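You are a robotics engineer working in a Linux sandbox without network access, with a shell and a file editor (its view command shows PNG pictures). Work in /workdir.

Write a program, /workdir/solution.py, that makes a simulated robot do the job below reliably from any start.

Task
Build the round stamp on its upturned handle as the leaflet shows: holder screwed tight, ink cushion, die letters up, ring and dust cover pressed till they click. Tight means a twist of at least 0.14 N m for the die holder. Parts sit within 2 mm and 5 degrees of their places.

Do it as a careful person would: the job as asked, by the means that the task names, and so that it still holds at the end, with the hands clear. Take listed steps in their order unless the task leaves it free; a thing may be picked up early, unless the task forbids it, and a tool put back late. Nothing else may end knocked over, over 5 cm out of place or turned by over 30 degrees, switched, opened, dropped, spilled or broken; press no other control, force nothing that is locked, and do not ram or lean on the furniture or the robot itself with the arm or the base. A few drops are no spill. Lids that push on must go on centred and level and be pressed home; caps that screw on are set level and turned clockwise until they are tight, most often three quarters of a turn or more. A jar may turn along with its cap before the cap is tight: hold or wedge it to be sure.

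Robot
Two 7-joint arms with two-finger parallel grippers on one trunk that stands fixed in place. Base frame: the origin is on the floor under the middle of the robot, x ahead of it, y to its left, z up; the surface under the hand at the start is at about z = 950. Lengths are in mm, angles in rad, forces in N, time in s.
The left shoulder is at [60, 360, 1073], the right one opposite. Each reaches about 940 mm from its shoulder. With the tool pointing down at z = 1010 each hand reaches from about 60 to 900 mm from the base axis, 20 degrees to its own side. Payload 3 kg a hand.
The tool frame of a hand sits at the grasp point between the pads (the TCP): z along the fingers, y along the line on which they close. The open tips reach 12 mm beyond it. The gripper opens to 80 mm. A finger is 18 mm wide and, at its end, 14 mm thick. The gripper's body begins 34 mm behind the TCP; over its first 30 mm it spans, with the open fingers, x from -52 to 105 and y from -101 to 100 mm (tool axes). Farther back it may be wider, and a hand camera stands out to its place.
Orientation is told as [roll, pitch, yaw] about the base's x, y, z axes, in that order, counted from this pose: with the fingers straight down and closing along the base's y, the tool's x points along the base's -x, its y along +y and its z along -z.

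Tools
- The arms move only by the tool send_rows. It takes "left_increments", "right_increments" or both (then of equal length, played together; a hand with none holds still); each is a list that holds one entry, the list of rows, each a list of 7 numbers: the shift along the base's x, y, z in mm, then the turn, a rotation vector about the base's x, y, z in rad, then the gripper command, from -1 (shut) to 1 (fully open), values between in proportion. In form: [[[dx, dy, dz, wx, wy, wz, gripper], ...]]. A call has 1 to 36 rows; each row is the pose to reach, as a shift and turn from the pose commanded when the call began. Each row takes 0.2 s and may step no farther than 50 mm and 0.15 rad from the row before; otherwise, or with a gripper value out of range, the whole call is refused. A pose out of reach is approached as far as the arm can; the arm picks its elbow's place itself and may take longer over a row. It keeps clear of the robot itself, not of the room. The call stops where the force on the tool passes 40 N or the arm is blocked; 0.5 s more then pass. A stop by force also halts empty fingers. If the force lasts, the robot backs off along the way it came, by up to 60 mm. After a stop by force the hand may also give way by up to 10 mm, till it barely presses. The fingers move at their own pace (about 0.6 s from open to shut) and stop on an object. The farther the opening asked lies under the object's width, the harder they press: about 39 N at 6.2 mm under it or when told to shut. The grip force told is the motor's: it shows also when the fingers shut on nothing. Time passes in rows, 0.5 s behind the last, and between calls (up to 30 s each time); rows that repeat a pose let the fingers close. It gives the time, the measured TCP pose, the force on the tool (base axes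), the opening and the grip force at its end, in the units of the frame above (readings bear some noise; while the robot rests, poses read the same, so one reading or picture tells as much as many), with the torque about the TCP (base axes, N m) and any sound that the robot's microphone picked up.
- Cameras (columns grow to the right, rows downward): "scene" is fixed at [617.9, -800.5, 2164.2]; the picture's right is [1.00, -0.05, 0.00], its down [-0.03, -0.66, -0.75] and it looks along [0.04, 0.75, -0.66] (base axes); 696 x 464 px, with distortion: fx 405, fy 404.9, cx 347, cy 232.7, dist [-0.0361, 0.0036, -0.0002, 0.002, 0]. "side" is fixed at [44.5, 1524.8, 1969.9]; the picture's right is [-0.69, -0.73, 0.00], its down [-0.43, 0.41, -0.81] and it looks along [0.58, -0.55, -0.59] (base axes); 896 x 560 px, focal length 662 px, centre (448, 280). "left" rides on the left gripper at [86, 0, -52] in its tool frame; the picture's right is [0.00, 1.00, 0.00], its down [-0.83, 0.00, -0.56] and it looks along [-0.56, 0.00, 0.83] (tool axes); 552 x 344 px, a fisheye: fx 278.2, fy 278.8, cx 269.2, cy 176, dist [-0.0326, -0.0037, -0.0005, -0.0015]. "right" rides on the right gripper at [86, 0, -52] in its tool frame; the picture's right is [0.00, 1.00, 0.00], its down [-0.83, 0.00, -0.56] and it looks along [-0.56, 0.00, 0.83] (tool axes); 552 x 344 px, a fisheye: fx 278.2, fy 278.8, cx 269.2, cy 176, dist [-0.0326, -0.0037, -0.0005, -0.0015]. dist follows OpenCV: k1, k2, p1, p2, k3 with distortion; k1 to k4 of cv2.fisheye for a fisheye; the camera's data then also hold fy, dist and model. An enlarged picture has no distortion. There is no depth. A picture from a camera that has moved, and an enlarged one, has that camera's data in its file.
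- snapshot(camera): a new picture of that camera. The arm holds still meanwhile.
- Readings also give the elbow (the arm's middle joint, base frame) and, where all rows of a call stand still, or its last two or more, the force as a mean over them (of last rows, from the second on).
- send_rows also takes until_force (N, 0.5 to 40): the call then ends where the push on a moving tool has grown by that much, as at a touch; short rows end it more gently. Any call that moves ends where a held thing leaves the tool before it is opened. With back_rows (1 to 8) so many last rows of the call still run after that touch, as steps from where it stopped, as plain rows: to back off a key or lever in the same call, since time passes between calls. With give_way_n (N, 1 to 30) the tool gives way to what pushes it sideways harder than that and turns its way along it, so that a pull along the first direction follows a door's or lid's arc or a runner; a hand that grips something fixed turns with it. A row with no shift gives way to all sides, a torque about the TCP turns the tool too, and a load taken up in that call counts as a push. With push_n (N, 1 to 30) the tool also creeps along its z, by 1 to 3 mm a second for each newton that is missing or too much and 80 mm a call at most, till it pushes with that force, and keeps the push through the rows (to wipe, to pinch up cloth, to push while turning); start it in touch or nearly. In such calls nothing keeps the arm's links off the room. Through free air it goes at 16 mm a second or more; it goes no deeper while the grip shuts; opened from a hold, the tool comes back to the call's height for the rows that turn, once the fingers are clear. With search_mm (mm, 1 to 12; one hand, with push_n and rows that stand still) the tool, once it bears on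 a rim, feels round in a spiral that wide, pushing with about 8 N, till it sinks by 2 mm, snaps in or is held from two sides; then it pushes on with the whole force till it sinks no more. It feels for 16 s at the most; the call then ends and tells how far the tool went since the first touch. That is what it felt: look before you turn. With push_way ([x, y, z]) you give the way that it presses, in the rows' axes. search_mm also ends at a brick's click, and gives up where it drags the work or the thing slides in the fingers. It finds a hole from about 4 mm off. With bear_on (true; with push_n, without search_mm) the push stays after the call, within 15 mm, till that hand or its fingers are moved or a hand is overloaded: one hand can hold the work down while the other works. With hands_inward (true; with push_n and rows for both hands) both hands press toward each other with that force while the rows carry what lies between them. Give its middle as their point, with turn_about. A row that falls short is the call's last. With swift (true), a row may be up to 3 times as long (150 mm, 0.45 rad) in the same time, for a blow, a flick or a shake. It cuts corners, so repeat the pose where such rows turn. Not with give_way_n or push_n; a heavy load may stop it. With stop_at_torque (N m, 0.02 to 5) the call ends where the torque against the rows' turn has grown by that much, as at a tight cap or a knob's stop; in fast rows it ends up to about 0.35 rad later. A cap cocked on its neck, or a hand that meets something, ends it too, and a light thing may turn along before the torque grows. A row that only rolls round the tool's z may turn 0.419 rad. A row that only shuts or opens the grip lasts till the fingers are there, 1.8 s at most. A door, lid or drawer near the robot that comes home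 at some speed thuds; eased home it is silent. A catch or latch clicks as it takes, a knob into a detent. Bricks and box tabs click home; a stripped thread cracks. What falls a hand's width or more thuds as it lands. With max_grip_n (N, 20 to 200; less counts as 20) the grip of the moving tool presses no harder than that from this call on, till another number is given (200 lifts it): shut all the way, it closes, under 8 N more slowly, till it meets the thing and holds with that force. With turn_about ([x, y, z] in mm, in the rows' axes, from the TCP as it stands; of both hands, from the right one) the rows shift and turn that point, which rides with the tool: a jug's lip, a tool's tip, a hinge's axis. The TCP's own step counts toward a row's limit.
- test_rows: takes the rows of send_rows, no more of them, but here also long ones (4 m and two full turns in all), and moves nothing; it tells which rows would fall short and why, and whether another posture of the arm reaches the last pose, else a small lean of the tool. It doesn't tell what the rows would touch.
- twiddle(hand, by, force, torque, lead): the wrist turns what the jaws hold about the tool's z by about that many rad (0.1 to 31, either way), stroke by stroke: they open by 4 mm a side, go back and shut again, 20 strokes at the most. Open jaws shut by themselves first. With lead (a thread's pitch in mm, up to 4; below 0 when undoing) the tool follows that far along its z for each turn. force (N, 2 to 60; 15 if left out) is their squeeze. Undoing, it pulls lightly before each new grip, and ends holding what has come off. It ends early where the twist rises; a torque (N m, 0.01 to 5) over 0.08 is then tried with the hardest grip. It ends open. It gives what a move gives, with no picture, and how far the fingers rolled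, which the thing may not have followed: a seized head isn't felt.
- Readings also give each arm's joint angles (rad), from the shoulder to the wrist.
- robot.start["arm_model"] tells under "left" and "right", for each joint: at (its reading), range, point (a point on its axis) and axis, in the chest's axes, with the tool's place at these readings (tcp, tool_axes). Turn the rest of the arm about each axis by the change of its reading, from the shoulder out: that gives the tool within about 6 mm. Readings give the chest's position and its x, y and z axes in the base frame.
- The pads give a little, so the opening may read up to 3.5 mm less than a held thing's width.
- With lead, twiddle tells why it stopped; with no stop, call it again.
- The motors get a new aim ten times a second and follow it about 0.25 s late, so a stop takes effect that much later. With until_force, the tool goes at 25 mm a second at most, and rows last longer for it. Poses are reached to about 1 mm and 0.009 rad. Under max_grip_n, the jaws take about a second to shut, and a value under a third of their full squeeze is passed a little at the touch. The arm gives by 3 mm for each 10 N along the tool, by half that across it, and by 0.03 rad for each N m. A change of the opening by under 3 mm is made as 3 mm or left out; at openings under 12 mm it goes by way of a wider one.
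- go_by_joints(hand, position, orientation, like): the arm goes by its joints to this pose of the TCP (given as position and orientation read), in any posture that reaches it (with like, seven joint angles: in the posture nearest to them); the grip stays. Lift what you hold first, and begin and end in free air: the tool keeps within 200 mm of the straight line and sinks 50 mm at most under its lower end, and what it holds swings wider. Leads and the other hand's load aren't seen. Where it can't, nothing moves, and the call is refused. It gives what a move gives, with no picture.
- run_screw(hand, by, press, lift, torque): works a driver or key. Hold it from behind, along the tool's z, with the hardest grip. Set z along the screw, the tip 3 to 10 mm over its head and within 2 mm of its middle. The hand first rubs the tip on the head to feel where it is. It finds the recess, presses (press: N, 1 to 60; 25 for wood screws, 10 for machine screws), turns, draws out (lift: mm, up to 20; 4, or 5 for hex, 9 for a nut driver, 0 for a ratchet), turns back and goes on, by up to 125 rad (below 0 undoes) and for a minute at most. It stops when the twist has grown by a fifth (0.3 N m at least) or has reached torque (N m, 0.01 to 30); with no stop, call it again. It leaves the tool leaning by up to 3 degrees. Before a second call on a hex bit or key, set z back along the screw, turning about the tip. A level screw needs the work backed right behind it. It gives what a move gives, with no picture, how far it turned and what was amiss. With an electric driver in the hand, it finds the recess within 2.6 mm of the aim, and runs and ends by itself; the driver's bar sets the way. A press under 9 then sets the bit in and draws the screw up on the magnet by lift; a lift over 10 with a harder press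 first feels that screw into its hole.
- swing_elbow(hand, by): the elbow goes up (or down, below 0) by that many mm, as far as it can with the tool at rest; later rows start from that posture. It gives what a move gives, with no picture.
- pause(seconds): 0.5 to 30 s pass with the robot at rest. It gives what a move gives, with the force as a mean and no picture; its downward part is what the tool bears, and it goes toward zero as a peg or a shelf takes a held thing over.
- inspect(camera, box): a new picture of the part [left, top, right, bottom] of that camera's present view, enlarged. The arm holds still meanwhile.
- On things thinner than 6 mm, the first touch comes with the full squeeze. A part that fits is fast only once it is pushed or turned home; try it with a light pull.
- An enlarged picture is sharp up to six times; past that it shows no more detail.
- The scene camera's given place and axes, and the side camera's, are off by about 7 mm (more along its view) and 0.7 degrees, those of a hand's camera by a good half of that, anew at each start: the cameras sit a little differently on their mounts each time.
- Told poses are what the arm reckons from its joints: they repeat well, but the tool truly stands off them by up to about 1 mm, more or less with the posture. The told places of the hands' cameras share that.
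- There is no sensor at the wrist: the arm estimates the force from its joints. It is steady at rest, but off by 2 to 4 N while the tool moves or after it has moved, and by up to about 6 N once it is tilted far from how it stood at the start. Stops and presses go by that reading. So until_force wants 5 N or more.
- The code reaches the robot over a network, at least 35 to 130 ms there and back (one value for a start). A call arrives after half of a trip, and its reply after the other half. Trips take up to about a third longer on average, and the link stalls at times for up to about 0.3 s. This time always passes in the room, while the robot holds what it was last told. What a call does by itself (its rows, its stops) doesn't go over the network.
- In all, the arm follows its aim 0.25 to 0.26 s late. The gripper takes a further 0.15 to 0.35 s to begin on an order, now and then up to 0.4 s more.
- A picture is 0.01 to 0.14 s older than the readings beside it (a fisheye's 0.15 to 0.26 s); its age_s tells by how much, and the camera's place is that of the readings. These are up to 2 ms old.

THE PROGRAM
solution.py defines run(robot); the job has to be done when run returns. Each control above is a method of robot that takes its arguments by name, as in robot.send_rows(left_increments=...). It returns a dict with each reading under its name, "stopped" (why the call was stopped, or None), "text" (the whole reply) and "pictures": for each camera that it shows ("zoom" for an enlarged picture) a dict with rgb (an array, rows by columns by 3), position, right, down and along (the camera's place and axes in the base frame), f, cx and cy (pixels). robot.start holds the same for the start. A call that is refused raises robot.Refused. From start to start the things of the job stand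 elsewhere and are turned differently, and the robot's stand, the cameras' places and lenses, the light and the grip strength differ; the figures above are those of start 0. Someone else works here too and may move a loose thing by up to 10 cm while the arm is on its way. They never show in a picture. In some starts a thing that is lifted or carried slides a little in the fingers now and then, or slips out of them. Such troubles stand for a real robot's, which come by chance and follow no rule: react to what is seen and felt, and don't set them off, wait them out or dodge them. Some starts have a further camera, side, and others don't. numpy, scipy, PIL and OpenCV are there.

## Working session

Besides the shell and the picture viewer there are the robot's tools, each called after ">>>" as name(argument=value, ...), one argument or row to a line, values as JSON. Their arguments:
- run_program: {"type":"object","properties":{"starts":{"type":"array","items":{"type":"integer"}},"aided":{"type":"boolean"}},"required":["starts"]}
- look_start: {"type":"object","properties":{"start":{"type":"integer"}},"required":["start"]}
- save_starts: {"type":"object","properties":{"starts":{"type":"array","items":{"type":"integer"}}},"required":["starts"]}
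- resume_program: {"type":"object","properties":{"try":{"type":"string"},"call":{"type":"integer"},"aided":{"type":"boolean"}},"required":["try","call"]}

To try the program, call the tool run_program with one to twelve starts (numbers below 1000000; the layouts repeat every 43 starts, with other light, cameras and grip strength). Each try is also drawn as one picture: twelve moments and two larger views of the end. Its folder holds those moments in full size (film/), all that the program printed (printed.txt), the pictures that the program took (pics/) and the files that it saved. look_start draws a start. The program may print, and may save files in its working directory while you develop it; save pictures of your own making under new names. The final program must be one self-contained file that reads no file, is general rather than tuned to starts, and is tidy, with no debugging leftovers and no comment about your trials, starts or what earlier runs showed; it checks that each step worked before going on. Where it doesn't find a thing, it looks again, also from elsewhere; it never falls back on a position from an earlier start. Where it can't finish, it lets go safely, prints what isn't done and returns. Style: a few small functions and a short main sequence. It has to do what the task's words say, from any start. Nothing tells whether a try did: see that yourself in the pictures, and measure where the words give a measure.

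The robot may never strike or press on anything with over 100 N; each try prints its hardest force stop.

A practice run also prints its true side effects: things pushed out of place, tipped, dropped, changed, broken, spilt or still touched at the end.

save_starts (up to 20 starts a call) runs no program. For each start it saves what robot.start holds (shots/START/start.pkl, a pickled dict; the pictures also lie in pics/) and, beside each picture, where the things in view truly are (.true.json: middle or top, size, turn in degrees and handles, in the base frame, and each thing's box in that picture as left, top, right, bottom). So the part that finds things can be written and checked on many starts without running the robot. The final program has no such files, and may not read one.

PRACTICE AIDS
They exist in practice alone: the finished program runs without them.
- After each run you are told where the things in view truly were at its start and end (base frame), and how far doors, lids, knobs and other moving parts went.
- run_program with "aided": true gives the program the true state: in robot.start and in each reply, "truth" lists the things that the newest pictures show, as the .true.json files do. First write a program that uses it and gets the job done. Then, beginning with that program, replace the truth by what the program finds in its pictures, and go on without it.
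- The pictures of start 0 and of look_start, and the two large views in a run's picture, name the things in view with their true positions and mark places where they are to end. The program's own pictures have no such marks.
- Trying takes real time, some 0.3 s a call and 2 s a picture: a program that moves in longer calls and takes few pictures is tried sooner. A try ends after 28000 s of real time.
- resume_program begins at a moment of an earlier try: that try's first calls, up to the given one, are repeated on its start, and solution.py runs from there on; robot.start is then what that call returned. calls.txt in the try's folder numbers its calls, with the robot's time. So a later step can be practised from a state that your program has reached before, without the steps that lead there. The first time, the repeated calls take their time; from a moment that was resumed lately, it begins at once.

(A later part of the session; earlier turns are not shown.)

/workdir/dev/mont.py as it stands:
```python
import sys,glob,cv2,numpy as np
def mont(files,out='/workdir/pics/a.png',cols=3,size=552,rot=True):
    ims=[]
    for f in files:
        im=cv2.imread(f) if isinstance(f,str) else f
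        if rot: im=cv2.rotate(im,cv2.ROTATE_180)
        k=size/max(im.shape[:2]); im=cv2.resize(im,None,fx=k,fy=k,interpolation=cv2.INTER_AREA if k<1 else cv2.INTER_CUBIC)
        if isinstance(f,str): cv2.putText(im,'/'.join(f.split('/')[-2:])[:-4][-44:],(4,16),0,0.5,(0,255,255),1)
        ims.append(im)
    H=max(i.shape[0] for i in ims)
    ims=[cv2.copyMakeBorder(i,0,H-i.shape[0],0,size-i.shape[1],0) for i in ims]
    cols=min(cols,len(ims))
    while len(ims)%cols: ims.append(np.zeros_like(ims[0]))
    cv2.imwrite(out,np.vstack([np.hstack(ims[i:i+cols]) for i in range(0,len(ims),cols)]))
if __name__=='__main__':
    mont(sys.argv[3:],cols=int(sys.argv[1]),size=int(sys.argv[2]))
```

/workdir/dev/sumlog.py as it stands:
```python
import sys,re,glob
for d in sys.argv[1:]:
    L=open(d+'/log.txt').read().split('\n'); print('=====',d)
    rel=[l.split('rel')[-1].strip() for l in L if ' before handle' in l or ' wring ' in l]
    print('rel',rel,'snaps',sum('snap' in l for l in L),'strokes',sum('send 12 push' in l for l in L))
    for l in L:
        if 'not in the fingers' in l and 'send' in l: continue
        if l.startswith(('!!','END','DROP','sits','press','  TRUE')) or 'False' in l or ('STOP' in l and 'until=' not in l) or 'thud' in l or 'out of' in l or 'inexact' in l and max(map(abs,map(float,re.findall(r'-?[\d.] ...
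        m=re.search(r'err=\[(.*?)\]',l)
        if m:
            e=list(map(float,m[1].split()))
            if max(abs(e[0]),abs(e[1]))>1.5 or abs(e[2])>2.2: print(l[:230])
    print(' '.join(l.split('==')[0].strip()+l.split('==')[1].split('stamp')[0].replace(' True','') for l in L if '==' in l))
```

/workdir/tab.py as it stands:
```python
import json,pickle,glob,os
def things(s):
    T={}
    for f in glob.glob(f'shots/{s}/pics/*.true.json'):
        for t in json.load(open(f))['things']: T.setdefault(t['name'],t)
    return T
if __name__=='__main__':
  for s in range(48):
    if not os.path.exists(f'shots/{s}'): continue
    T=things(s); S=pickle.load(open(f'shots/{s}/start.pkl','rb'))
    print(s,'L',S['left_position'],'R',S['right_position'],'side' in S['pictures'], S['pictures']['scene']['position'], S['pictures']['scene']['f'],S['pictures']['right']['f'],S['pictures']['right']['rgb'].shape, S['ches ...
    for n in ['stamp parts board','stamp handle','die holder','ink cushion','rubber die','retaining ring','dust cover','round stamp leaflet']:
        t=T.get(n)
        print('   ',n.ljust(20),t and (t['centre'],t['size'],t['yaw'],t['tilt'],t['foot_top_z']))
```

>>> run_program(
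  starts=[33,34,35,36,38,39,40,41],
  aided=true,
)

```text
start 33: the program ran to its end; ended at 731 s after 429 calls; force stops 0; side effects: none; picture: runs/041_start33/film.png
truly, at the start (base frame, mm): stamp handle middle [669.0, 231.0, 982.0], turned -74.0 degrees; ink cushion middle [675.0, 50.0, 973.0], turned -90.0 degrees; rubber die middle [675.0, -30.0, 974.0], turned -90.0 degrees; die holder middle [643.0, 121.0, 971.0], turned -136.0 degrees; retaining ring middle [800.0, 171.0, 963.0], turned 114.0 degrees; dust cover middle [788.0, -34.0, 968.0], turned 64.0 degrees; ink pad middle [570.0, -80.0, 957.0], turned -90.0 degrees; invoice book middle [578.0, 350.0, 954.0], turned -90.0 degrees; pagado stamp middle [558.0, 150.0, 980.0], turned -90.0 degrees; copia fiel stamp middle [558.0, 50.0, 980.0], turned -90.0 degrees; stamp parts board middle [715.0, 50.0, 960.0], turned -90.0 degrees; tape dispenser roll middle [890.0, -174.0, 1022.0], turned to 0.0 degrees (shut 0.0, open 360.0); tape dispenser middle [846.0, -171.0, 989.0], turned -94.0 degrees; order book middle [578.0, 550.0, 954.0], turned -90.0 degrees; pink counter display middle [1004.0, -161.0, 1092.0], turned -90.0 degrees; round stamp leaflet middle [784.0, 520.0, 1083.0], turned -97.0 degrees
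truly, at the end (base frame, mm): stamp handle middle [410.0, -62.0, 982.0], turned -96.0 degrees; ink cushion middle [410.0, -63.0, 1021.0], turned -86.0 degrees; rubber die middle [411.0, -62.0, 1028.0], turned -153.0 degrees; die holder middle [410.0, -62.0, 1016.0], turned -173.0 degrees; retaining ring middle [410.0, -62.0, 1024.0], turned 152.0 degrees; dust cover middle [410.0, -62.0, 1029.0], turned 25.0 degrees; invoice book middle [578.0, 350.0, 954.0], turned -90.0 degrees
truly, parts that move: tape dispenser roll turns from 0 (shut) to 360 (open) degrees: 0 at the start, 0 to 0 on the way, 0 at the end
390 the rubber die is not in the fingers; looking again
486 the rubber die is not in the fingers; looking again

start 34: the program ran to its end; ended at 528 s after 311 calls; force stops 0; side effects: none; picture: runs/041_start34/film.png
truly, at the start (base frame, mm): stamp handle middle [687.0, 253.0, 982.0], turned -79.0 degrees; ink cushion middle [676.0, 66.0, 973.0], turned -85.0 degrees; rubber die middle [683.0, -14.0, 974.0], turned -85.0 degrees; die holder middle [640.0, 133.0, 971.0], turned 112.0 degrees; retaining ring middle [786.0, 161.0, 966.0], turned 86.0 degrees; dust cover middle [812.0, 34.0, 966.0], turned -107.0 degrees; ink pad middle [570.0, -80.0, 957.0], turned -90.0 degrees; copia fiel stamp middle [558.0, 50.0, 980.0], turned -90.0 degrees; invoice book middle [578.0, 350.0, 954.0], turned -90.0 degrees; pagado stamp middle [558.0, 150.0, 980.0], turned -90.0 degrees; stamp parts board middle [716.0, 69.0, 960.0], turned -85.0 degrees; order book middle [578.0, 550.0, 954.0], turned -90.0 degrees; round stamp leaflet middle [766.0, 551.0, 1083.0], turned -98.0 degrees; tape dispenser middle [846.0, -171.0,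 989.0], turned -94.0 degrees; tape dispenser roll middle [890.0, -174.0, 1022.0], turned to 0.0 degrees (shut 0.0, open 360.0)
truly, at the end (base frame, mm): stamp handle middle [411.0, -65.0, 982.0], turned -66.0 degrees; ink cushion middle [411.0, -65.0, 1021.0], turned -77.0 degrees; rubber die middle [411.0, -65.0, 1028.0], turned -93.0 degrees; die holder middle [411.0, -65.0, 1016.0], turned 140.0 degrees; retaining ring middle [411.0, -65.0, 1024.0], turned 34.0 degrees; dust cover middle [411.0, -65.0, 1029.0], turned -41.0 degrees; invoice book middle [578.0, 350.0, 954.0], turned -90.0 degrees
truly, parts that move: tape dispenser roll turns from 0 (shut) to 360 (open) degrees: 0 at the start, 0 to 0 on the way, 0 at the end

start 35: the program ran to its end; ended at 510 s after 300 calls; force stops 1, the hardest at 40 N; side effects: none; picture: runs/041_start35/film.png
truly, at the start (base frame, mm): stamp handle middle [632.0, 177.0, 982.0], turned -101.0 degrees; ink cushion middle [632.0, -50.0, 973.0], turned -90.0 degrees; rubber die middle [632.0, -130.0, 974.0], turned -90.0 degrees; die holder middle [608.0, 78.0, 969.0], turned 31.0 degrees; retaining ring middle [764.0, 63.0, 963.0], turned -24.0 degrees; dust cover middle [760.0, -95.0, 967.0], turned 115.0 degrees; copia fiel stamp middle [508.0, -50.0, 980.0], turned -90.0 degrees; ink pad middle [520.0, -180.0, 957.0], turned -90.0 degrees; invoice book middle [528.0, 250.0, 954.0], turned -90.0 degrees; order book middle [528.0, 450.0, 954.0], turned -90.0 degrees; pagado stamp middle [508.0, 50.0, 980.0], turned -90.0 degrees; stamp parts board middle [672.0, -50.0, 960.0], turned -90.0 degrees; round stamp leaflet middle [762.0, 511.0, 1083.0], turned -91.0 degrees;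 tape dispenser roll middle [840.0, -274.0, 1022.0], turned to 0.0 degrees (shut 0.0, open 360.0); tape dispenser middle [795.0, -271.0, 989.0], turned -94.0 degrees
truly, at the end (base frame, mm): stamp handle middle [362.0, -70.0, 982.0], turned -146.0 degrees; ink cushion middle [361.0, -71.0, 1021.0], turned -88.0 degrees; rubber die middle [362.0, -71.0, 1028.0], turned -104.0 degrees; die holder middle [362.0, -70.0, 1016.0], turned 1.0 degrees; retaining ring middle [362.0, -70.0, 1024.0], turned 38.0 degrees; dust cover middle [362.0, -70.0, 1029.0], turned 43.0 degrees; order book middle [528.0, 450.0, 954.0], turned -90.0 degrees; invoice book middle [528.0, 250.0, 954.0], turned -90.0 degrees
truly, parts that move: tape dispenser roll turns from 0 (shut) to 360 (open) degrees: 0 at the start, 0 to 0 on the way, 0 at the end

start 36: the program ran to its end; ended at 665 s after 385 calls; force stops 0; side effects: none; picture: runs/041_start36/film.png
truly, at the start (base frame, mm): stamp handle middle [677.0, 145.0, 982.0], turned -123.0 degrees; ink cushion middle [624.0, -55.0, 973.0], turned -92.0 degrees; rubber die middle [621.0, -135.0, 974.0], turned -92.0 degrees; die holder middle [605.0, 71.0, 970.0], turned 79.0 degrees; retaining ring middle [737.0, -9.0, 966.0], turned -18.0 degrees; dust cover middle [753.0, -150.0, 966.0], turned 131.0 degrees; ink pad middle [520.0, -180.0, 957.0], turned -90.0 degrees; tape dispenser roll middle [840.0, -274.0, 1022.0], turned to 0.0 degrees (shut 0.0, open 360.0); tape dispenser middle [795.0, -271.0, 989.0], turned -94.0 degrees; copia fiel stamp middle [508.0, -50.0, 980.0], turned -90.0 degrees; stamp parts board middle [664.0, -57.0, 960.0], turned -92.0 degrees; invoice book middle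 [528.0, 250.0, 954.0], turned -90.0 degrees; pink counter display middle [954.0, -261.0, 1092.0], turned -90.0 degrees; pagado stamp middle [508.0, 50.0, 980.0], turned -90.0 degrees; round stamp leaflet middle [720.0, 522.0, 1083.0], turned -94.0 degrees; red jar lid middle [966.0, 234.0, 1124.0], turned -90.0 degrees
truly, at the end (base frame, mm): stamp handle middle [357.0, -59.0, 982.0], turned -147.0 degrees; ink cushion middle [357.0, -59.0, 1021.0], turned -135.0 degrees; rubber die middle [357.0, -59.0, 1028.0], turned -135.0 degrees; die holder middle [357.0, -59.0, 1016.0], turned 69.0 degrees; retaining ring middle [357.0, -59.0, 1024.0], turned -15.0 degrees; dust cover middle [357.0, -59.0, 1029.0], turned 58.0 degrees; order book middle [528.0, 450.0, 954.0], turned -90.0 degrees; invoice book middle [528.0, 250.0, 954.0], turned -90.0 degrees
truly, parts that move: tape dispenser roll turns from 0 (shut) to 360 (open) degrees: 0 at the start, 0 to 0 on the way, 0 at the end
387 the ink cushion does not go on the stamp; looking again

start 38: the program ran to its end; ended at 923 s after 540 calls; force stops 0; side effects: none; picture: runs/041_start38/film.png
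truly, at the start (base frame, mm): stamp handle middle [643.0, 223.0, 982.0], turned -81.0 degrees; ink cushion middle [663.0, 12.0, 973.0], turned -99.0 degrees; rubber die middle [650.0, -67.0, 974.0], turned -99.0 degrees; die holder middle [657.0, 109.0, 971.0], turned -123.0 degrees; retaining ring middle [757.0, -31.0, 966.0], turned -13.0 degrees; dust cover middle [738.0, -130.0, 966.0], turned -92.0 degrees; invoice book middle [528.0, 300.0, 954.0], turned -90.0 degrees; round stamp leaflet middle [754.0, 519.0, 1083.0], turned -88.0 degrees; order book middle [528.0, 500.0, 954.0], turned -90.0 degrees; ink pad middle [520.0, -130.0, 957.0], turned -90.0 degrees; pagado stamp middle [508.0, 100.0, 980.0], turned -90.0 degrees; tape dispenser roll middle [840.0, -224.0, 1022.0], turned to 0.0 degrees (shut 0.0, open 360.0); red jar lid middle [966.0, 284.0, 1124.0], turned -90.0 degrees; highlighter middle [937.0, 274.0, 1051.0], turned 19.0 degrees; tape dispenser middle [795.0, -221.0, 989.0], turned -94.0 degrees; highlighter middle [945.0, 306.0, 1038.0], turned -48.0 degrees
truly, at the end (base frame, mm): stamp handle middle [358.0, -69.0, 982.0], turned -107.0 degrees; ink cushion middle [357.0, -69.0, 1021.0], turned -110.0 degrees; rubber die middle [358.0, -69.0, 1028.0], turned -97.0 degrees; die holder middle [358.0, -69.0, 1016.0], turned -134.0 degrees; retaining ring middle [358.0, -69.0, 1024.0], turned -41.0 degrees; dust cover middle [358.0, -69.0, 1029.0], turned 73.0 degrees; order book middle [528.0, 500.0, 954.0], turned -90.0 degrees; invoice book middle [528.0, 300.0, 954.0], turned -90.0 degrees
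truly, parts that move: tape dispenser roll turns from 0 (shut) to 360 (open) degrees: 0 at the start, 0 to 0 on the way, -0 at the end
370 the ink cushion does not go on the stamp; looking again
475 the ink cushion is not where it was; looking again
633 the ink cushion does not go on the stamp; looking again

start 39: the program ran to its end; ended at 680 s after 393 calls; force stops 0; side effects: none; picture: runs/041_start39/film.png
truly, at the start (base frame, mm): stamp handle middle [686.0, 190.0, 982.0], turned -58.0 degrees; ink cushion middle [690.0, -13.0, 973.0], turned -90.0 degrees; rubber die middle [690.0, -93.0, 974.0], turned -90.0 degrees; die holder middle [686.0, 99.0, 971.0], turned 136.0 degrees; retaining ring middle [772.0, -6.0, 966.0], turned -74.0 degrees; dust cover middle [757.0, -89.0, 968.0], turned -104.0 degrees; round stamp leaflet middle [747.0, 465.0, 1083.0], turned -86.0 degrees; invoice book middle [578.0, 300.0, 954.0], turned -90.0 degrees; ink pad middle [570.0, -130.0, 957.0], turned -90.0 degrees; copia fiel stamp middle [558.0, 0.0, 980.0], turned -90.0 degrees; order book middle [578.0, 500.0, 954.0], turned -90.0 degrees; pagado stamp middle [558.0, 100.0, 980.0], turned -90.0 degrees; stamp parts board middle [730.0, -13.0, 960.0], turned -90.0 degrees; red jar lid middle [1016.0, 284.0, 1124.0], turned -90.0 degrees; highlighter middle [987.0, 274.0, 1051.0], turned 19.0 degrees; highlighter middle [995.0, 306.0, 1038.0], turned -48.0 degrees
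truly, at the end (base frame, mm): stamp handle middle [407.0, -67.0, 982.0], turned 102.0 degrees; ink cushion middle [407.0, -68.0, 1021.0], turned -63.0 degrees; rubber die middle [407.0, -67.0, 1028.0], turned -156.0 degrees; die holder middle [407.0, -67.0, 1016.0], turned 93.0 degrees; retaining ring middle [407.0, -67.0, 1024.0], turned -47.0 degrees; dust cover middle [407.0, -67.0, 1029.0], turned -153.0 degrees; order book middle [578.0, 500.0, 954.0], turned -90.0 degrees; invoice book middle [578.0, 300.0, 954.0], turned -90.0 degrees
truly, parts that move: tape dispenser roll turns from 0 (shut) to 360 (open) degrees: 0 at the start, 0 to 0 on the way, 0 at the end
82 the handle is not where it was; looking again
561 the dust cover is not in the fingers; looking again

start 40: the program ran to its end; ended at 606 s after 351 calls; force stops 1, the hardest at 40 N; side effects: none; picture: runs/041_start40/film.png
truly, at the start (base frame, mm): stamp handle middle [682.0, 165.0, 982.0], turned -63.0 degrees; ink cushion middle [627.0, -42.0, 973.0], turned -93.0 degrees; rubber die middle [623.0, -122.0, 974.0], turned -93.0 degrees; die holder middle [747.0, -180.0, 968.0], turned 178.0 degrees; retaining ring middle [703.0, 30.0, 966.0], turned -127.0 degrees; dust cover middle [575.0, 84.0, 963.0], turned 5.0 degrees; invoice book middle [528.0, 250.0, 954.0], turned -90.0 degrees; tape dispenser roll middle [840.0, -274.0, 1022.0], turned to 0.0 degrees (shut 0.0, open 360.0); ink pad middle [520.0, -180.0, 957.0], turned -90.0 degrees; tape dispenser middle [795.0, -271.0, 989.0], turned -94.0 degrees; round stamp leaflet middle [717.0, 440.0, 1083.0], turned -95.0 degrees; pagado stamp middle [508.0, 50.0, 980.0], turned -90.0 degrees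; order book middle [528.0, 450.0, 954.0], turned -90.0 degrees; stamp parts board middle [666.0, -44.0, 960.0], turned -93.0 degrees; copia fiel stamp middle [508.0, -50.0, 980.0], turned -90.0 degrees; pink counter display middle [954.0, -261.0, 1092.0], turned -90.0 degrees
truly, at the end (base frame, mm): stamp handle middle [359.0, -37.0, 982.0], turned 157.0 degrees; ink cushion middle [359.0, -38.0, 1021.0], turned -90.0 degrees; rubber die middle [359.0, -37.0, 1028.0], turned -119.0 degrees; die holder middle [359.0, -37.0, 1016.0], turned -158.0 degrees; retaining ring middle [359.0, -37.0, 1024.0], turned -155.0 degrees; dust cover middle [359.0, -37.0, 1029.0], turned -65.0 degrees; order book middle [528.0, 450.0, 954.0], turned -90.0 degrees; invoice book middle [528.0, 250.0, 954.0], turned -90.0 degrees
truly, parts that move: tape dispenser roll turns from 0 (shut) to 360 (open) degrees: 0 at the start, 0 to 0 on the way, 0 at the end
96 the handle is not in the fingers; looking again

start 41: the program ran to its end; ended at 656 s after 373 calls; force stops 1, the hardest at 41 N; side effects: none; picture: runs/041_start41/film.png
truly, at the start (base frame, mm): stamp handle middle [665.0, 156.0, 982.0], turned -93.0 degrees; ink cushion middle [651.0, -76.0, 973.0], turned -83.0 degrees; rubber die middle [661.0, -155.0, 974.0], turned -83.0 degrees; die holder middle [626.0, 83.0, 962.0], turned -73.0 degrees; retaining ring middle [759.0, 53.0, 963.0], turned -75.0 degrees; dust cover middle [756.0, -131.0, 968.0], turned 38.0 degrees; ink pad middle [520.0, -180.0, 957.0], turned -90.0 degrees; invoice book middle [528.0, 250.0, 954.0], turned -90.0 degrees; stamp parts board middle [691.0, -71.0, 960.0], turned -83.0 degrees; copia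 fiel stamp middle [508.0, -50.0, 980.0], turned -90.0 degrees; tape dispenser roll middle [840.0, -274.0, 1022.0], turned to 0.0 degrees (shut 0.0, open 360.0); tape dispenser middle [796.0, -270.0, 989.0], turned -94.0 degrees; order book middle [528.0, 450.0, 954.0], turned -90.0 degrees; pagado stamp middle [508.0, 50.0, 980.0], turned -90.0 degrees; pink counter display middle [954.0, -261.0, 1092.0], turned -90.0 degrees; round stamp leaflet middle [722.0, 459.0, 1083.0], turned -87.0 degrees
truly, at the end (base frame, mm): stamp handle middle [361.0, -76.0, 982.0], turned 83.0 degrees; ink cushion middle [361.0, -75.0, 1021.0], turned 100.0 degrees; rubber die middle [361.0, -76.0, 1028.0], turned -84.0 degrees; die holder middle [361.0, -76.0, 1016.0], turned 117.0 degrees; retaining ring middle [361.0, -76.0, 1024.0], turned -42.0 degrees; dust cover middle [361.0, -76.0, 1029.0], turned 10.0 degrees; order book middle [528.0, 450.0, 954.0], turned -90.0 degrees; invoice book middle [528.0, 250.0, 954.0], turned -90.0 degrees
truly, parts that move: tape dispenser roll turns from 0 (shut) to 360 (open) degrees: 0 at the start, 0 to 0 on the way, 0 at the end
370 the ink cushion is not in the fingers; looking again
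```

```bash
cd /workdir; python3 dev/sumlog.py runs/041_start* | cut -c1-200
```

```text
===== runs/041_start33
rel ['283.0', '282.0'] snaps 2 strokes 6
 351.1 l #36 hold ink cushion share [0.9] off=[ 1.61  0.04 -1.56] z=[-0.04 -0.   -1.  ] w=36.1 err=[0.73 1.6  1.17] ttilt=0 
 390.0 l   send 12 p [ 515.7 -118.  1060.4] yaw=-1.30 F [ 0.   1.8 -1.5] Tz 0.11 w 3.4 STOP row 6 (left hand): the held thing left the tool; the commanded pose is now the measured one 
!! the rubber die is not in the fingers; looking again
 486.0 r   send 8 p [ 509.4  -20.7 1048.8] yaw=1.58 F [ 0.5 -1.5  0.5] Tz 0.11 w 0.0 STOP row 3 (right hand): the held thing left the tool; the commanded pose is now the measured one 
!! the rubber die is not in the fingers; looking again
 595.6 r lower False (76.5, array([-0.02,  0.1 , 92.03]))
 606.9 r lower False (76.5, array([-0.19,  0.14, 92.04]))
END rss 275 cpu 107
106.2 handle  326.4 die holder  373.3 ink cushion  629.5 rubber die  680.2 retaining ring  726.2 dust cover 
===== runs/041_start34
rel ['205.0', '206.0'] snaps 2 strokes 7
END rss 270 cpu 45
106.7 handle  344.2 die holder  386.0 ink cushion  425.1 rubber die  474.2 retaining ring  523.5 dust cover 
===== runs/041_start35
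rel ['147.0', '148.0'] snaps 2 strokes 6
 309.3 l   send 2 p [ 358.5  -69.  1028.3] yaw=-1.76 F [0.3 3.7 1.6] Tz 0.04 w 42.8 STOP row 2 (left hand): the force on the tool passed its limit at 40 N (the readings are from after the stop); the c
END rss 269 cpu 44
102.7 handle  314.9 die holder  357.8 ink cushion  401.4 rubber die  453.7 retaining ring  505.4 dust cover 
===== runs/041_start36
rel ['215.0', '216.0'] snaps 2 strokes 6
 344.7 r #36 hold ink cushion share [0.91] off=[ 1.79 -0.12 -2.13] z=[-0.04  0.   -1.  ] w=35.9 err=[-0.41 -1.74  1.83] ttilt=0 
 353.7 r lower False (76, array([-0.12, -0.36, 92.43]))
 365.3 r lower False (76, array([-0.18, -0.21, 92.26]))
 366.9 r #40 hold ink cushion share [0.92] off=[ 2.13  0.14 -2.45] z=[-0.03 -0.   -1.  ] w=35.7 err=[ 0.53 -1.64  1.59] ttilt=3 
 376.8 r lower False (76, array([ 0.31, -0.8 , 92.5 ]))
 378.5 r #42 hold ink cushion share [0.91] off=[ 1.69  0.2  -2.24] z=[ 0.02 -0.   -1.  ] w=35.7 err=[ 0.65 -1.59  1.19] ttilt=6 
 387.2 r lower False (76, array([ 0.31, -0.33, 92.56]))
!! the ink cushion does not go on the stamp; looking again
END rss 282 cpu 74
106.2 handle  322.3 die holder  530.6 ink cushion  568.6 rubber die  614.6 retaining ring  660.6 dust cover 
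===== runs/041_start38
rel ['333.0', '333.0'] snaps 2 strokes 6
 320.6 l #35 look ink cushion share [0.97] at=[663.16  10.39 969.77] d=[ 1.71 -1.29  0.93] tilt=0.0 err=[ 0.16 -1.61  0.27] ttilt=0
 342.1 l lower False (76, array([-0.67,  0.4 , 92.24]))
 352.8 l lower False (76, array([-0.1 ,  0.57, 92.72]))
 361.5 l lower False (76, array([ 0.03,  0.07, 92.43]))
 370.2 l lower False (76, array([-0.38,  0.23, 92.72]))
!! the ink cushion does not go on the stamp; looking again
!! the ink cushion is not where it was; looking again
 600.6 r lower False (76, array([-0.24, -0.26, 92.28]))
 610.6 r lower False (76, array([-0.4 ,  0.24, 92.97]))
 621.7 r lower False (76, array([ 0.21, -0.1 , 92.  ]))
 633.0 r lower False (76, array([ 0.02, -0.29, 92.21]))
!! the ink cushion does not go on the stamp; looking again
END rss 281 cpu 146
101.3 handle  310.9 die holder  776.7 ink cushion  819.6 rubber die  869.3 retaining ring  918.4 dust cover 
===== runs/041_start39
rel ['351.0', '351.0'] snaps 2 strokes 6
!! the handle is not where it was; looking again
 561.0 r   send 4 p [ 757.1  -89.2 1025. ] yaw=2.10 F [ 0.9 -1.3 -1.3] Tz -0.08 w 26.4 STOP row 4 (right hand): the held thing left the tool; the commanded pose is now the measured one 
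!! the dust cover is not in the fingers; looking again
END rss 281 cpu 108
191.6 handle  418.1 die holder  459.5 ink cushion  497.9 rubber die  548.1 retaining ring  675.5 dust cover 
===== runs/041_start40
rel ['43.0', '45.0'] snaps 2 strokes 6
  96.1 l   send 4 p [ 681.   164.8 1050.6] yaw=1.31 F [ 2.3  0.  -0.9] Tz -0.07 w 18.4 STOP row 4 (left hand): the held thing left the tool; the commanded pose is now the measured one 
!! the handle is not in the fingers; looking again
 329.7 r   send 12 push_=30 p [ 354.   -43.7 1030.4] yaw=-0.27 F [-0.4 -1.   2.3] Tz 0.16 w 43.0 STOP row 12 (right hand): the force on the tool passed its limit at 40 N (the readings are from after t
END rss 278 cpu 86
226.4 handle  436.1 die holder  473.1 ink cushion  512.7 rubber die  557.1 retaining ring  601.6 dust cover 
===== runs/041_start41
rel ['34.0', '34.0', '34.0'] snaps 2 strokes 6
 317.9 l   send 4 p [ 360.5  -74.9 1028.3] yaw=-1.37 F [1.9 0.4 3.7] Tz -0.04 w 42.9 STOP row 4 (left hand): the force on the tool passed its limit at 41 N (the readings are from after the stop); the 
 317.9 l wring False handle [361.0, -76.0, 982.0] -140.0 holder [361.0, -76.0, 1017.0] -106.0 rel 34.0
 370.2 r   send 11 p [ 449.2  -37.8 1048.1] yaw=1.66 F [ 0.8  0.4 -1.9] Tz 0.07 w 0.0 STOP row 7 (right hand): the held thing left the tool; the commanded pose is now the measured one 
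!! the ink cushion is not in the fingers; looking again
 486.7 r #56 hold ink cushion share [0.91] off=[1.58 0.13 0.59] z=[-0.05  0.   -1.  ] w=36.0 err=[-0.02 -1.93  1.11] ttilt=180 
END rss 274 cpu 80
106.2 handle  349.2 die holder  505.6 ink cushion  549.1 rubber die  600.0 retaining ring  652.0 dust cover 
```

```bash
cd /workdir; awk '/== die holder/{f=1} /== ink cushion/{f=0} f' runs/041_start36/log.txt | cut -c1-190
```

```text
 322.3 == die holder True stamp [354.92 -64.02 949.85]
 332.1 r #35 look ink cushion share [0.96] at=[624.67 -55.36 969.39] d=[-1.05 -0.7   3.27] tilt=0.0 err=[ 0.67 -0.36 -0.11] ttilt=0
 337.1 r   send 14 until=6 p [624.7 -55.2 984.2] yaw=1.04 F [ 1.4 -0.1  0.3] Tz -0.1 w 54.0  
 340.5 r grip ink cushion [624.4 -55.3 984.9] lean [-0.  0.] yaw=1.04 w 35.7 F [ 1.4 -0.7  0.2] j [0.07 0.4  0.47] 
 344.7 r #36 hold ink cushion share [0.91] off=[ 1.79 -0.12 -2.13] z=[-0.04  0.   -1.  ] w=35.9 err=[-0.41 -1.74  1.83] ttilt=0 
 344.7 r #37 look die holder share [0.85] at=[ 354.87  -64.2  1004.14] d=[-0.05 -0.18  0.3 ] tilt=0.0 err=[-0.13 -0.2   0.39] ttilt=0
 351.1 r   send 16 until=6 p [ 355.3  -63.2 1041.5] yaw=1.61 F [ 1.8 -0.8  0. ] Tz -0.08 w 35.7 STOP row 14  
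 352.5 r   send 6 until=7 p [ 355.2  -62.7 1041.5] yaw=1.61 F [ 1.8 -1.1  0.4] Tz -0.02 w 35.7 STOP row 4 ( 
 353.7 r lower False (76, array([-0.12, -0.36, 92.43]))
 355.3 r #38 hold ink cushion share [0.92] off=[ 1.98  0.22 -2.3 ] z=[-0.03  0.   -1.  ] w=35.7 err=[ 0.75 -1.37  1.43] ttilt=3 
 355.3 r #39 look die holder share [0.87] at=[ 355.31  -63.25 1004.18] d=[0.44 0.95 0.03] tilt=0.0 err=[ 0.31 -0.25  0.43] ttilt=0
 362.7 r   send 15 until=6 p [ 355.4  -61.7 1041.4] yaw=1.61 F [ 0.5 -0.2  0.2] Tz -0.01 w 35.7 STOP row 12  
 364.1 r   send 6 until=7 p [ 355.3  -61.5 1041.5] yaw=1.61 F [ 0.  -0.7  0.8] Tz -0.1 w 35.7 STOP row 4 ( 
 365.3 r lower False (76, array([-0.18, -0.21, 92.26]))
 366.9 r #40 hold ink cushion share [0.92] off=[ 2.13  0.14 -2.45] z=[-0.03 -0.   -1.  ] w=35.7 err=[ 0.53 -1.64  1.59] ttilt=3 
 366.9 r #41 look die holder share [0.85] at=[ 355.3   -62.43 1004.31] d=[-0.02  0.82  0.14] tilt=0.0 err=[ 0.3  -0.43  0.56] ttilt=0
 371.1 r   inexact [-0.36  0.61  0.79]
 374.4 r   send 16 until=6 p [ 355.4  -61.4 1041.4] yaw=1.61 F [ 2.1 -1.4  0.9] Tz -0.14 w 35.7 STOP row 13  
 375.6 r   send 6 until=7 p [ 354.9  -60.7 1041.2] yaw=1.61 F [ 0.6 -0.6  0.8] Tz 0.04 w 35.7 STOP row 3 ( 
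 376.8 r lower False (76, array([ 0.31, -0.8 , 92.5 ]))
 378.5 r #42 hold ink cushion share [0.91] off=[ 1.69  0.2  -2.24] z=[ 0.02 -0.   -1.  ] w=35.7 err=[ 0.65 -1.59  1.19] ttilt=6 
 378.5 r #43 look die holder share [0.85] at=[ 355.1   -61.79 1004.21] d=[-0.2   0.63 -0.11] tilt=0.0 err=[0.1  0.21 0.46] ttilt=0
 384.6 r   send 15 until=6 p [ 355.3  -59.4 1041.3] yaw=1.61 F [ 0.8 -1.1  1. ] Tz -0.17 w 36.1 STOP row 12  
 386.0 r   send 6 until=7 p [ 355.3  -59.1 1041.3] yaw=1.61 F [ 1.4 -0.9  0.6] Tz -0.1 w 36.1 STOP row 4 ( 
 387.2 r lower False (76, array([ 0.31, -0.33, 92.56]))
!! the ink cushion does not go on the stamp; looking again
 389.4 r #44 hold ink cushion share [0.9] off=[ 0.04  0.06 -0.85] z=[ 0.06  0.   -1.  ] w=36.1 err=[0.62 0.07 0.26] ttilt=3 
 393.8 r   send 19 until=6 p [353.6 141.3 964.9] yaw=1.86 F [ 0.4 -1.1 -0.1] Tz 0.07 w 36.1 STOP row 12  
 395.3 r   send 11 until=7 p [353.3 141.1 964.8] yaw=1.86 F [ 0.3 -1.2 -0.5] Tz -0.06 w 36.1 STOP row 4 ( 
 397.3 r   back from [353.3 141.1 964.8]
 442.6 survey holder=[ 356.  -60. 1000.]/4 cushion=[354. 142. 947.]/1 die=[ 623. -135.  967.]/14 ring=[739.  -9. 957.]/0 cover=[ 752. -150.  955.]/17
 474.4 r #61 look die holder share [0.83] at=[ 355.78  -60.6  1004.32] d=[-0.24 -0.33  0.32] tilt=0.0 err=[0.78 0.4  0.57] ttilt=0
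 480.4 r   send 20 until=6 p [ 355.8  -61.  1032.9] yaw=1.61 F [ 1.2 -0.5 -0.3] Tz -0.13 w 0.0  
 480.4 r   back from [ 355.8  -61.  1032.9]
 489.8 r   send 20 until=6 p [ 355.7  -61.1 1033.2] yaw=3.19 F [ 1.4  0.3 -0.2] Tz 0.06 w 0.0  
 489.8 r   back from [ 355.7  -61.1 1033.2]
 493.3 r #62 look ink cushion share [0.97 0.97 0.97] at=[353.49 140.22 950.1 ] d=[-0.62 -1.51  3.08] tilt=0.0 err=[0.49 0.22 0.6 ] ttilt=0
 498.5 r   send 14 until=6 p [353.3 140.2 965.8] yaw=3.14 F [ 1.1 -0.5 -0.2] Tz 0.09 w 54.1  
 502.9 r grip ink cushion [353.4 140.  965.4] lean [0.01 0.  ] yaw=3.14 w 35.9 F [ 2.   0.2 -0.7] j [0.62 0.24 0.43] 
 508.0 r #63 hold ink cushion share [0.91] off=[ 1.75  0.23 -1.03] z=[-0.04 -0.   -1.  ] w=35.9 err=[-0.09 -1.46  1.74] ttilt=1 
 508.0 r #64 look die holder share [0.85] at=[ 355.51  -61.05 1004.1 ] d=[-0.27 -0.45  0.1 ] tilt=0.0 err=[ 0.51 -0.05  0.35] ttilt=0
 515.6 r   send 15 until=6 p [ 355.6  -60.2 1041.4] yaw=1.61 F [-0.5  0.   1. ] Tz 0.14 w 35.9 STOP row 14  
 517.0 r   send 5 until=7 p [ 355.6  -60.2 1041.4] yaw=1.61 F [-0.3  0.   0.8] Tz 0.13 w 35.9 STOP row 4 ( 
 517.0 r lower True (76, array([-0.15, -0.32, 76.97]))
 519.0 r   back from [ 355.6  -60.2 1041.4]
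 521.6 r #65 look die holder share [0.85] at=[ 355.8   -60.31 1004.05] d=[ 0.44  1.06 -0.05] tilt=0.0 err=[-0.2  -0.31  0.3 ] ttilt=0
 527.9 r   send 20 until=6 p [ 355.8  -59.6 1036.4] yaw=1.61 F [ 0.6 -1.3 -0.4] Tz -0.09 w 0.0 STOP row 19  
 529.4 r   send 5 until=7 p [ 355.8  -59.5 1036.4] yaw=1.61 F [ 1.  -0.8 -0.5] Tz -0.09 w 0.0 STOP row 4 ( 
 529.4 r   back from [ 355.8  -59.5 1036.4]
```

```bash
cd /workdir; cat lib.py | head -40; cat dev/v4.py; for p in "ink cushion" "rubber die"; do echo $p; grep -H "hold $p" runs/03[3-9]_*/log.txt runs/04*/log.txt | awk -F: '!s[$1]++' | sed -E 's/runs\///; s/\/log.txt:[ 0-9.]+//; s/hold [a-z ]+share//' | cut -c1-150; done
```

```text
from lib import *
ims=[]
for f in sys.argv[1:]:
    v,part,res=shot(f); d=v.d
    g=Pose(*d['guess']) if d['guess'] else res
    t=d['truth'].get({v:k for k,v in NM.items()}[part]); print(f,t and (t['centre'],t['tilt'],t['yaw']))
    if res is None:
        middle=g(part.middle); shifts = np.vstack([level_grid(12, 1) + unit(middle - v.eye) * depth for depth in (-8, -4, 0, 4, 8)])
        s,res=max((fit(part.outline,[part.centred(middle,up) for up in ups],shifts,v,FREE) for ups in (UPRIGHT,part.fallen)),key=first); print(s,res(part.middle),res.z)
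    ims.append(draw(v,part.outline,res,rad=55,size=500,label=f[-22:]))
cv2.imwrite('pics/a.png',np.hstack(ims))
ink cushion
033_start12r #37  [0.91] off=[ 1.4  0.2 -1.5] z=[-0.03 -0.   -1.  ] w=36.0 err=[ 0.13 -0.85  1.1 ] ttilt=0 
033_start17l #36  [0.9] off=[ 2.09  0.09 -1.52] z=[-0.04 -0.   -1.  ] w=36.2 err=[0.38 1.47 1.22] ttilt=0 
033_start27l #36  [0.9] off=[-0.01  0.11 -1.17] z=[-0. -0. -1.] w=36.0 err=[0.28 0.43 0.17] ttilt=1 
033_start37l #53  [0.91] off=[ 1.82  0.12 -0.91] z=[-0.04 -0.   -1.  ] w=36.1 err=[0.8  1.03 1.31] ttilt=0 
034_start18r #53  [0.9] off=[ 0.74 -0.12 -1.05] z=[-0.01  0.   -1.  ] w=36.0 err=[-0.47  0.14 -0.65] ttilt=0 
034_start19l #36  [0.9] off=[ 1.34  0.29 -1.92] z=[-0.04 -0.   -1.  ] w=36.0 err=[0.26 0.84 1.61] ttilt=0 
034_start20l #36  [0.89] off=[ 1.8  -0.03 -1.33] z=[-0.03 -0.   -1.  ] w=36.3 err=[0.26 0.44 0.12] ttilt=0 
034_start22r #53  [0.91] off=[ 1.46  0.15 -2.22] z=[-0.04 -0.   -1.  ] w=36.0 err=[ 0.27 -1.4   0.82] ttilt=1 
034_start23l #37  [0.89] off=[ 1.59 -0.1  -0.51] z=[-0.02 -0.   -1.  ] w=36.3 err=[-0.54 -0.24  0.11] ttilt=0 
034_start24l #53  [0.88] off=[ 1.67  0.14 -1.72] z=[-0.05 -0.   -1.  ] w=35.9 err=[0.68 1.42 1.42] ttilt=1 
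034_start25r #54  [0.88] off=[ 1.05 -0.12 -1.61] z=[-0.04  0.   -1.  ] w=36.3 err=[-0.14 -0.98  1.21] ttilt=0 
034_start26l #54  [0.87] off=[ 0.48 -0.01 -0.15] z=[-0.01 -0.   -1.  ] w=36.4 err=[ 0.17 -1.54  0.05] ttilt=0 
035_start0r #72  [0.89] off=[ 1.16  0.21 -0.76] z=[-0.01  0.   -1.  ] w=35.8 err=[-0.2   0.2   0.26] ttilt=1 
035_start1l #91  [0.91] off=[ 2.47  0.16 -1.57] z=[-0.04 -0.   -1.  ] w=35.8 err=[0.06 0.99 1.07] ttilt=1 
035_start2l #54  [0.89] off=[ 0.6  -0.03 -1.34] z=[-0.04  0.   -1.  ] w=36.4 err=[ 0.36 -0.1   0.84] ttilt=0 
039_start11r #93  [0.89] off=[ 1.47 -0.   -1.39] z=[-0.03  0.   -1.  ] w=36.2 err=[ 0.31 -1.07  0.3 ] ttilt=1 
039_start14r #75  [0.9] off=[ 1.45  0.21 -1.15] z=[-0.03  0.   -1.  ] w=36.1 err=[ 0.31 -0.4   0.54] ttilt=1 
039_start8r #94  [0.9] off=[ 0.18  0.   -0.31] z=[-0.01 -0.   -1.  ] w=36.0 err=[-0.38 -0.2  -0.09] ttilt=1 
039_start9l #90  [0.88] off=[-0.35  0.15  0.12] z=[-0.01 -0.   -1.  ] w=36.3 err=[ 0.2  -0.09 -0.32] ttilt=0 
040_start16l #36  [0.89] off=[ 0.41 -0.14 -1.62] z=[-0.04 -0.   -1.  ] w=36.3 err=[1.14 1.11 1.32] ttilt=0 
040_start21r #37  [0.89] off=[-0.21  0.03 -0.92] z=[-0.01 -0.   -1.  ] w=36.0 err=[-0.15  0.    0.82] ttilt=0 
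040_start28r #37  [0.91] off=[-0.17  0.05 -0.74] z=[-0.01  0.   -1.  ] w=36.2 err=[-0.53  1.12  0.64] ttilt=0 
040_start29l #36  [0.9] off=[ 1.45  0.02 -0.31] z=[-0.03 -0.   -1.  ] w=36.0 err=[-0.42  0.75  1.82] ttilt=0 
040_start30r #38  [0.89] off=[-1.09  0.17  0.18] z=[ 0. -0. -1.] w=36.4 err=[-0.25  0.34 -0.78] ttilt=1 
040_start31l #36  [0.9] off=[0.99 0.06 0.16] z=[-0.03 -0.   -1.  ] w=36.1 err=[0.81 0.4  1.54] ttilt=0 
040_start32l #36  [0.9] off=[ 1.97  0.07 -0.76] z=[-0.03 -0.   -1.  ] w=36.1 err=[1.43 1.38 1.36] ttilt=0 
040_start5r #88  [0.89] off=[0.43 0.05 0.29] z=[ 0. -0. -1.] w=36.3 err=[0.33 0.61 0.01] ttilt=1 
041_start33l #36  [0.9] off=[ 1.61  0.04 -1.56] z=[-0.04 -0.   -1.  ] w=36.1 err=[0.73 1.6  1.17] ttilt=0 
041_start34l #37  [0.88] off=[ 0.71  0.11 -1.47] z=[-0.03 -0.   -1.  ] w=36.4 err=[-0.5  -0.04  1.17] ttilt=0 
041_start35r #36  [0.9] off=[ 1.08  0.27 -1.68] z=[-0.04 -0.   -1.  ] w=36.4 err=[-0.45 -0.7   0.79] ttilt=0 
041_start36r #36  [0.91] off=[ 1.79 -0.12 -2.13] z=[-0.04  0.   -1.  ] w=35.9 err=[-0.41 -1.74  1.83] ttilt=0 
041_start38l #36  [0.9] off=[ 2.33 -0.05 -1.96] z=[-0.03  0.   -1.  ] w=36.1 err=[0.14 1.39 1.37] ttilt=0 
041_start39r #53  [0.9] off=[ 1.4   0.05 -1.33] z=[-0.03 -0.   -1.  ] w=36.3 err=[-0.24 -0.75  0.02] ttilt=0 
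041_start40r #54  [0.9] off=[ 1.66  0.36 -1.64] z=[-0.04 -0.   -1.  ] w=36.2 err=[ 0.08 -0.39  0.72] ttilt=0 
041_start41r #56  [0.91] off=[1.58 0.13 0.59] z=[-0.05  0.   -1.  ] w=36.0 err=[-0.02 -1.93  1.11] ttilt=180 
rubber die
033_start12r #41  [0.86] off=[-0.5   0.07 -0.25] z=[ 0. -0. -1.] w=34.6 err=[ 0.08 -0.11  0.95] ttilt=1 
033_start17l #40  [0.87] off=[ 0.07  0.15 -0.28] z=[-0. -0. -1.] w=34.8 err=[0.34 1.24 0.88] ttilt=0 
033_start27r #40  [0.89] off=[-0.02 -0.1   0.19] z=[ 0.01 -0.   -1.  ] w=35.0 err=[0.03 0.21 0.51] ttilt=0 
033_start37l #57  [0.9] off=[ 0.85  0.28 -0.32] z=[ 0. -0. -1.] w=34.6 err=[0.59 0.27 0.42] ttilt=0 
034_start18r #57  [0.91] off=[-1.85  0.    4.53] z=[ 0. -0. -1.] w=30.9 err=[ 0.16 -0.44  0.48] ttilt=0 
034_start19r #57  [0.97] off=[ 1.52  0.12 -5.06] z=[-0.41  0.    0.91] w=34.8 err=[ 0.25 -0.83 -0.28] ttilt=64 
034_start20l #40  [0.87] off=[-0.56  0.01  0.07] z=[ 0. -0. -1.] w=35.1 err=[-0.31  0.31 -0.27] ttilt=0 
034_start22r #57  [0.9] off=[ 0.26  0.23 -0.05] z=[-0.01 -0.   -1.  ] w=34.3 err=[ 0.26 -1.27 -0.05] ttilt=0 
034_start23r #42  [0.87] off=[ 0.05  0.2  -0.13] z=[-0.01 -0.   -1.  ] w=35.2 err=[0.22 0.03 0.93] ttilt=1 
034_start24l #57  [0.9] off=[ 0.71 -0.04  0.51] z=[ 0. -0. -1.] w=34.6 err=[0.33 0.63 0.09] ttilt=0 
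034_start25l #76  [0.88] off=[-0.23  0.2  -0.24] z=[ 0. -0. -1.] w=35.1 err=[ 0.09  0.66 -0.16] ttilt=1 
034_start26l #58  [0.87] off=[0.58 0.06 0.2 ] z=[-0.  0. -1.] w=35.0 err=[ 0.02 -0.41  1.29] ttilt=0 
035_start0r #91  [0.87] off=[ 0.72  0.22 -0.4 ] z=[ 0. -0. -1.] w=34.4 err=[ 0.04 -0.02  0.8 ] ttilt=0 
035_start1l #110  [0.86] off=[ 0.47 -0.03 -0.5 ] z=[-0.  0. -1.] w=34.6 err=[-1.    0.87 -0.4 ] ttilt=1 
035_start2r #97  [0.8] off=[-0.2  -0.13 -0.53] z=[ 0.01 -0.   -1.  ] w=35.2 err=[-0.49  0.58  0.33] ttilt=1 
039_start11r #150  [0.78] off=[ 0.02 -0.01 -6.53] z=[-0.05 -0.    1.  ] w=34.9 err=[0.41 1.17 0.85] ttilt=90 
039_start14r #94  [0.83] off=[ 0.52  0.31 -1.36] z=[-0.01  0.   -1.  ] w=34.9 err=[ 0.04 -0.66  1.06] ttilt=0 
039_start8r #117  [0.9] off=[-0.8  -0.04 -0.82] z=[-0. -0. -1.] w=34.6 err=[-0.14 -0.33  0.21] ttilt=0 
039_start9r #109  [0.9] off=[-0.58 -0.04 -0.54] z=[-0. -0. -1.] w=35.2 err=[ 0.1  -0.03 -0.06] ttilt=0 
040_start16r #40  [0.84] off=[ 0.35  0.01 -0.67] z=[-0.  0. -1.] w=35.0 err=[-0.12  0.45  0.77] ttilt=0 
040_start21r #41  [0.88] off=[ 0.76 -0.14 -1.29] z=[-0.01  0.   -1.  ] w=34.4 err=[0.04 0.07 0.89] ttilt=1 
040_start28r #60  [0.9] off=[-0.25  0.06 -0.46] z=[-0.01 -0.   -1.  ] w=35.0 err=[0.28 0.51 1.06] ttilt=0 
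040_start29l #40  [0.85] off=[1.67 0.05 0.28] z=[ 0.  0. -1.] w=35.0 err=[-0.34  0.35  0.72] ttilt=0 
040_start30r #42  [0.86] off=[ 0.55 -0.26  0.33] z=[ 0.01  0.   -1.  ] w=34.3 err=[-0.5   0.28  0.07] ttilt=1 
040_start31l #40  [0.85] off=[0.38 0.11 0.06] z=[-0. -0. -1.] w=35.0 err=[0.91 0.12 0.64] ttilt=0 
040_start32r #40  [0.92] off=[ 0.43 -0.17 -0.62] z=[-0.  0. -1.] w=34.2 err=[ 0.3  -0.6   0.72] ttilt=0 
040_start5r #92  [0.86] off=[ 0.21  0.22 -0.33] z=[ 0. -0. -1.] w=35.3 err=[-0.56  0.67  0.23] ttilt=0 
041_start33r #78  [0.9] off=[ 0.98 -0.16 -1.23] z=[-0.02 -0.   -1.  ] w=34.6 err=[ 1.2  -0.44  0.53] ttilt=1 
041_start34l #41  [0.86] off=[ 0.12 -0.01 -0.11] z=[ 0. -0. -1.] w=35.0 err=[-0.55 -0.68  0.01] ttilt=1 
041_start35r #40  [0.87] off=[-0.02  0.17 -0.76] z=[-0.01 -0.   -1.  ] w=34.9 err=[-0.55 -0.85  0.76] ttilt=0 
041_start36r #67  [0.89] off=[ 0.55  0.01 -0.48] z=[ 0.  0. -1.] w=34.5 err=[ 0.9  -0.47  0.28] ttilt=0 
041_start38r #112  [0.91] off=[ 0.17  0.12 -0.95] z=[ 0.01  0.   -1.  ] w=35.0 err=[-0.65  0.08 -0.35] ttilt=0 
041_start39r #57  [0.89] off=[-0.2   0.03 -0.01] z=[-0.01  0.   -1.  ] w=34.8 err=[ 0.17 -0.82 -0.09] ttilt=1 
041_start40r #58  [0.91] off=[ 1.76  0.43 -1.2 ] z=[ 0.  0. -1.] w=34.5 err=[-0.11 -1.06  0.5 ] ttilt=1 
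041_start41r #60  [0.9] off=[-0.28  0.02 -0.12] z=[-0. -0. -1.] w=34.8 err=[-0.48 -0.71  0.12] ttilt=0 cat: lib.py: No such file or directory
```

```bash
cd /workdir; cat dev/lib.py; python3 dev/v4.py runs/041_start36/036_hold_cushion.pkl runs/041_start38/036_hold_cushion.pkl runs/040_start30/038_hold_cushion.pkl
```

```text
import sys,glob,pickle,os,time
sys.path.insert(0,'/workdir/dev'); sys.path.insert(0,'/workdir')
from mont import mont
from tab import things
exec(compile(''.join(open(f).read() for f in sorted(glob.glob('/workdir/src/*.py'))),'/tmp/all.py','exec'))
open('/tmp/all.py','w').write(''.join(open(f).read() for f in sorted(glob.glob('/workdir/src/*.py'))))
np.set_printoptions(precision=2,suppress=True,linewidth=200)
def load(f,mount=None):
    z=pickle.load(open(f,'rb')); p,R=z['pose']
    v=View(z,Pose(p,R),mount or CAMERA,z['last'][z['hand']+'_grip_width']); v.z=z; v.file=f
    return v
def draw(v,outline,pose,rad=38,size=552,masked=True,gamma=0.7,label='',centre=None):
    P,D,W=outline(pose.inverse()(v.eye)); P=pose(P); c=P.mean(0) if centre is None else centre
    u=v.project(c); k=v.f*rad/((c-v.eye)@v.camera.z)/(size/2)
    M=np.array([[k,0,u[0]-k*size/2],[0,k,u[1]-k*size/2]])
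    im=cv2.warpAffine(v.z['rgb'][...,::-1],M,(size,size),flags=cv2.INTER_CUBIC|cv2.WARP_INVERSE_MAP)
    im=((im/255.)**gamma*255).astype(np.uint8)
    sh=v.shows(P) if masked else W>0
    for q,w,s in zip((v.project(P)-M[:,2])/k,W,sh):
        cv2.circle(im,(int(q[0]*16),int(q[1]*16)),18,(0,0,255) if not s else (0,255,0) if w==1 else (0,255,255),-1,cv2.LINE_AA,4)
    im=cv2.rotate(im,cv2.ROTATE_180); cv2.putText(im,label,(3,14),0,0.45,(255,255,255),1); return im
def survey(run):
    D=pickle.load(open(run+'/survey.pkl','rb')); M={}
    for d in D:
        if d['kind']=='pads': s,M[d['side']]=camera_mount(d['pic']); assert s>0.75,(run,s)
    out={'wide':[],'mid':[],'pads':[]}
    for d in D:
        v=View(d['pic'],Pose(d['at'],d['axes']),M[d['side']],d['opening']); v.z=d['pic']; out[d['kind']].append(v)
    return out
NM={'rubber die':DIE,'ink cushion':CUSHION,'die holder':HOLDER,'retaining ring':RING,'dust cover':COVER,'stamp handle':HANDLE}
def topmap(pts,T=None,k=1):
    Hm=np.zeros((950,1100)); i=((1100-pts[:,0])).astype(int); j=((650-pts[:,1])).astype(int); m=(i>=0)&(i<950)&(j>=0)&(j<1100)
    np.maximum.at(Hm,(i[m],j[m]),pts[m,2]); Hm=cv2.dilate(Hm,np.ones((3,3)))
    im=cv2.applyColorMap((np.sqrt(np.clip((Hm-945)/290,0,1))*255).astype(np.uint8),cv2.COLORMAP_JET); im[Hm==0]=0; im[(Hm>0)&(Hm<940)]=(255,0,255)
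    for n,t in (T or {}).items():
        if 'size' not in t: continue
        c=t['centre']; r=((650-c[1],1100-c[0]),(t['size'][0],t['size'][1]) if n in NM else (t['size'][0],t['size'][1]),-t['yaw']-90); cv2.polylines(im,[cv2.boxPoints(r).astype(int)],True,(255,255,255),1)
    return im
BY={p.name:p for p in PARTS}
def shot(f):
    d=pickle.load(open(f,'rb')); tool=Pose(d['at'],d['axes'])
    v=View(d['pic'],ORIGIN if d['kind']=='hold' else tool,Pose(*d['mount']),d['opening']); v.z=d['pic']; v.d=d; v.true_tool=tool
    return v,BY[d['part']],Pose(*d['res']) if d['res'] else None
runs/041_start36/036_hold_cushion.pkl ([353.0, -9.0, 1046.0], 0, -60.0)
runs/041_start38/036_hold_cushion.pkl ([346.0, -119.0, 1046.0], 0, -111.0)
runs/040_start30/038_hold_cushion.pkl ([317.0, 24.0, 1046.0], 1, -103.0)
```

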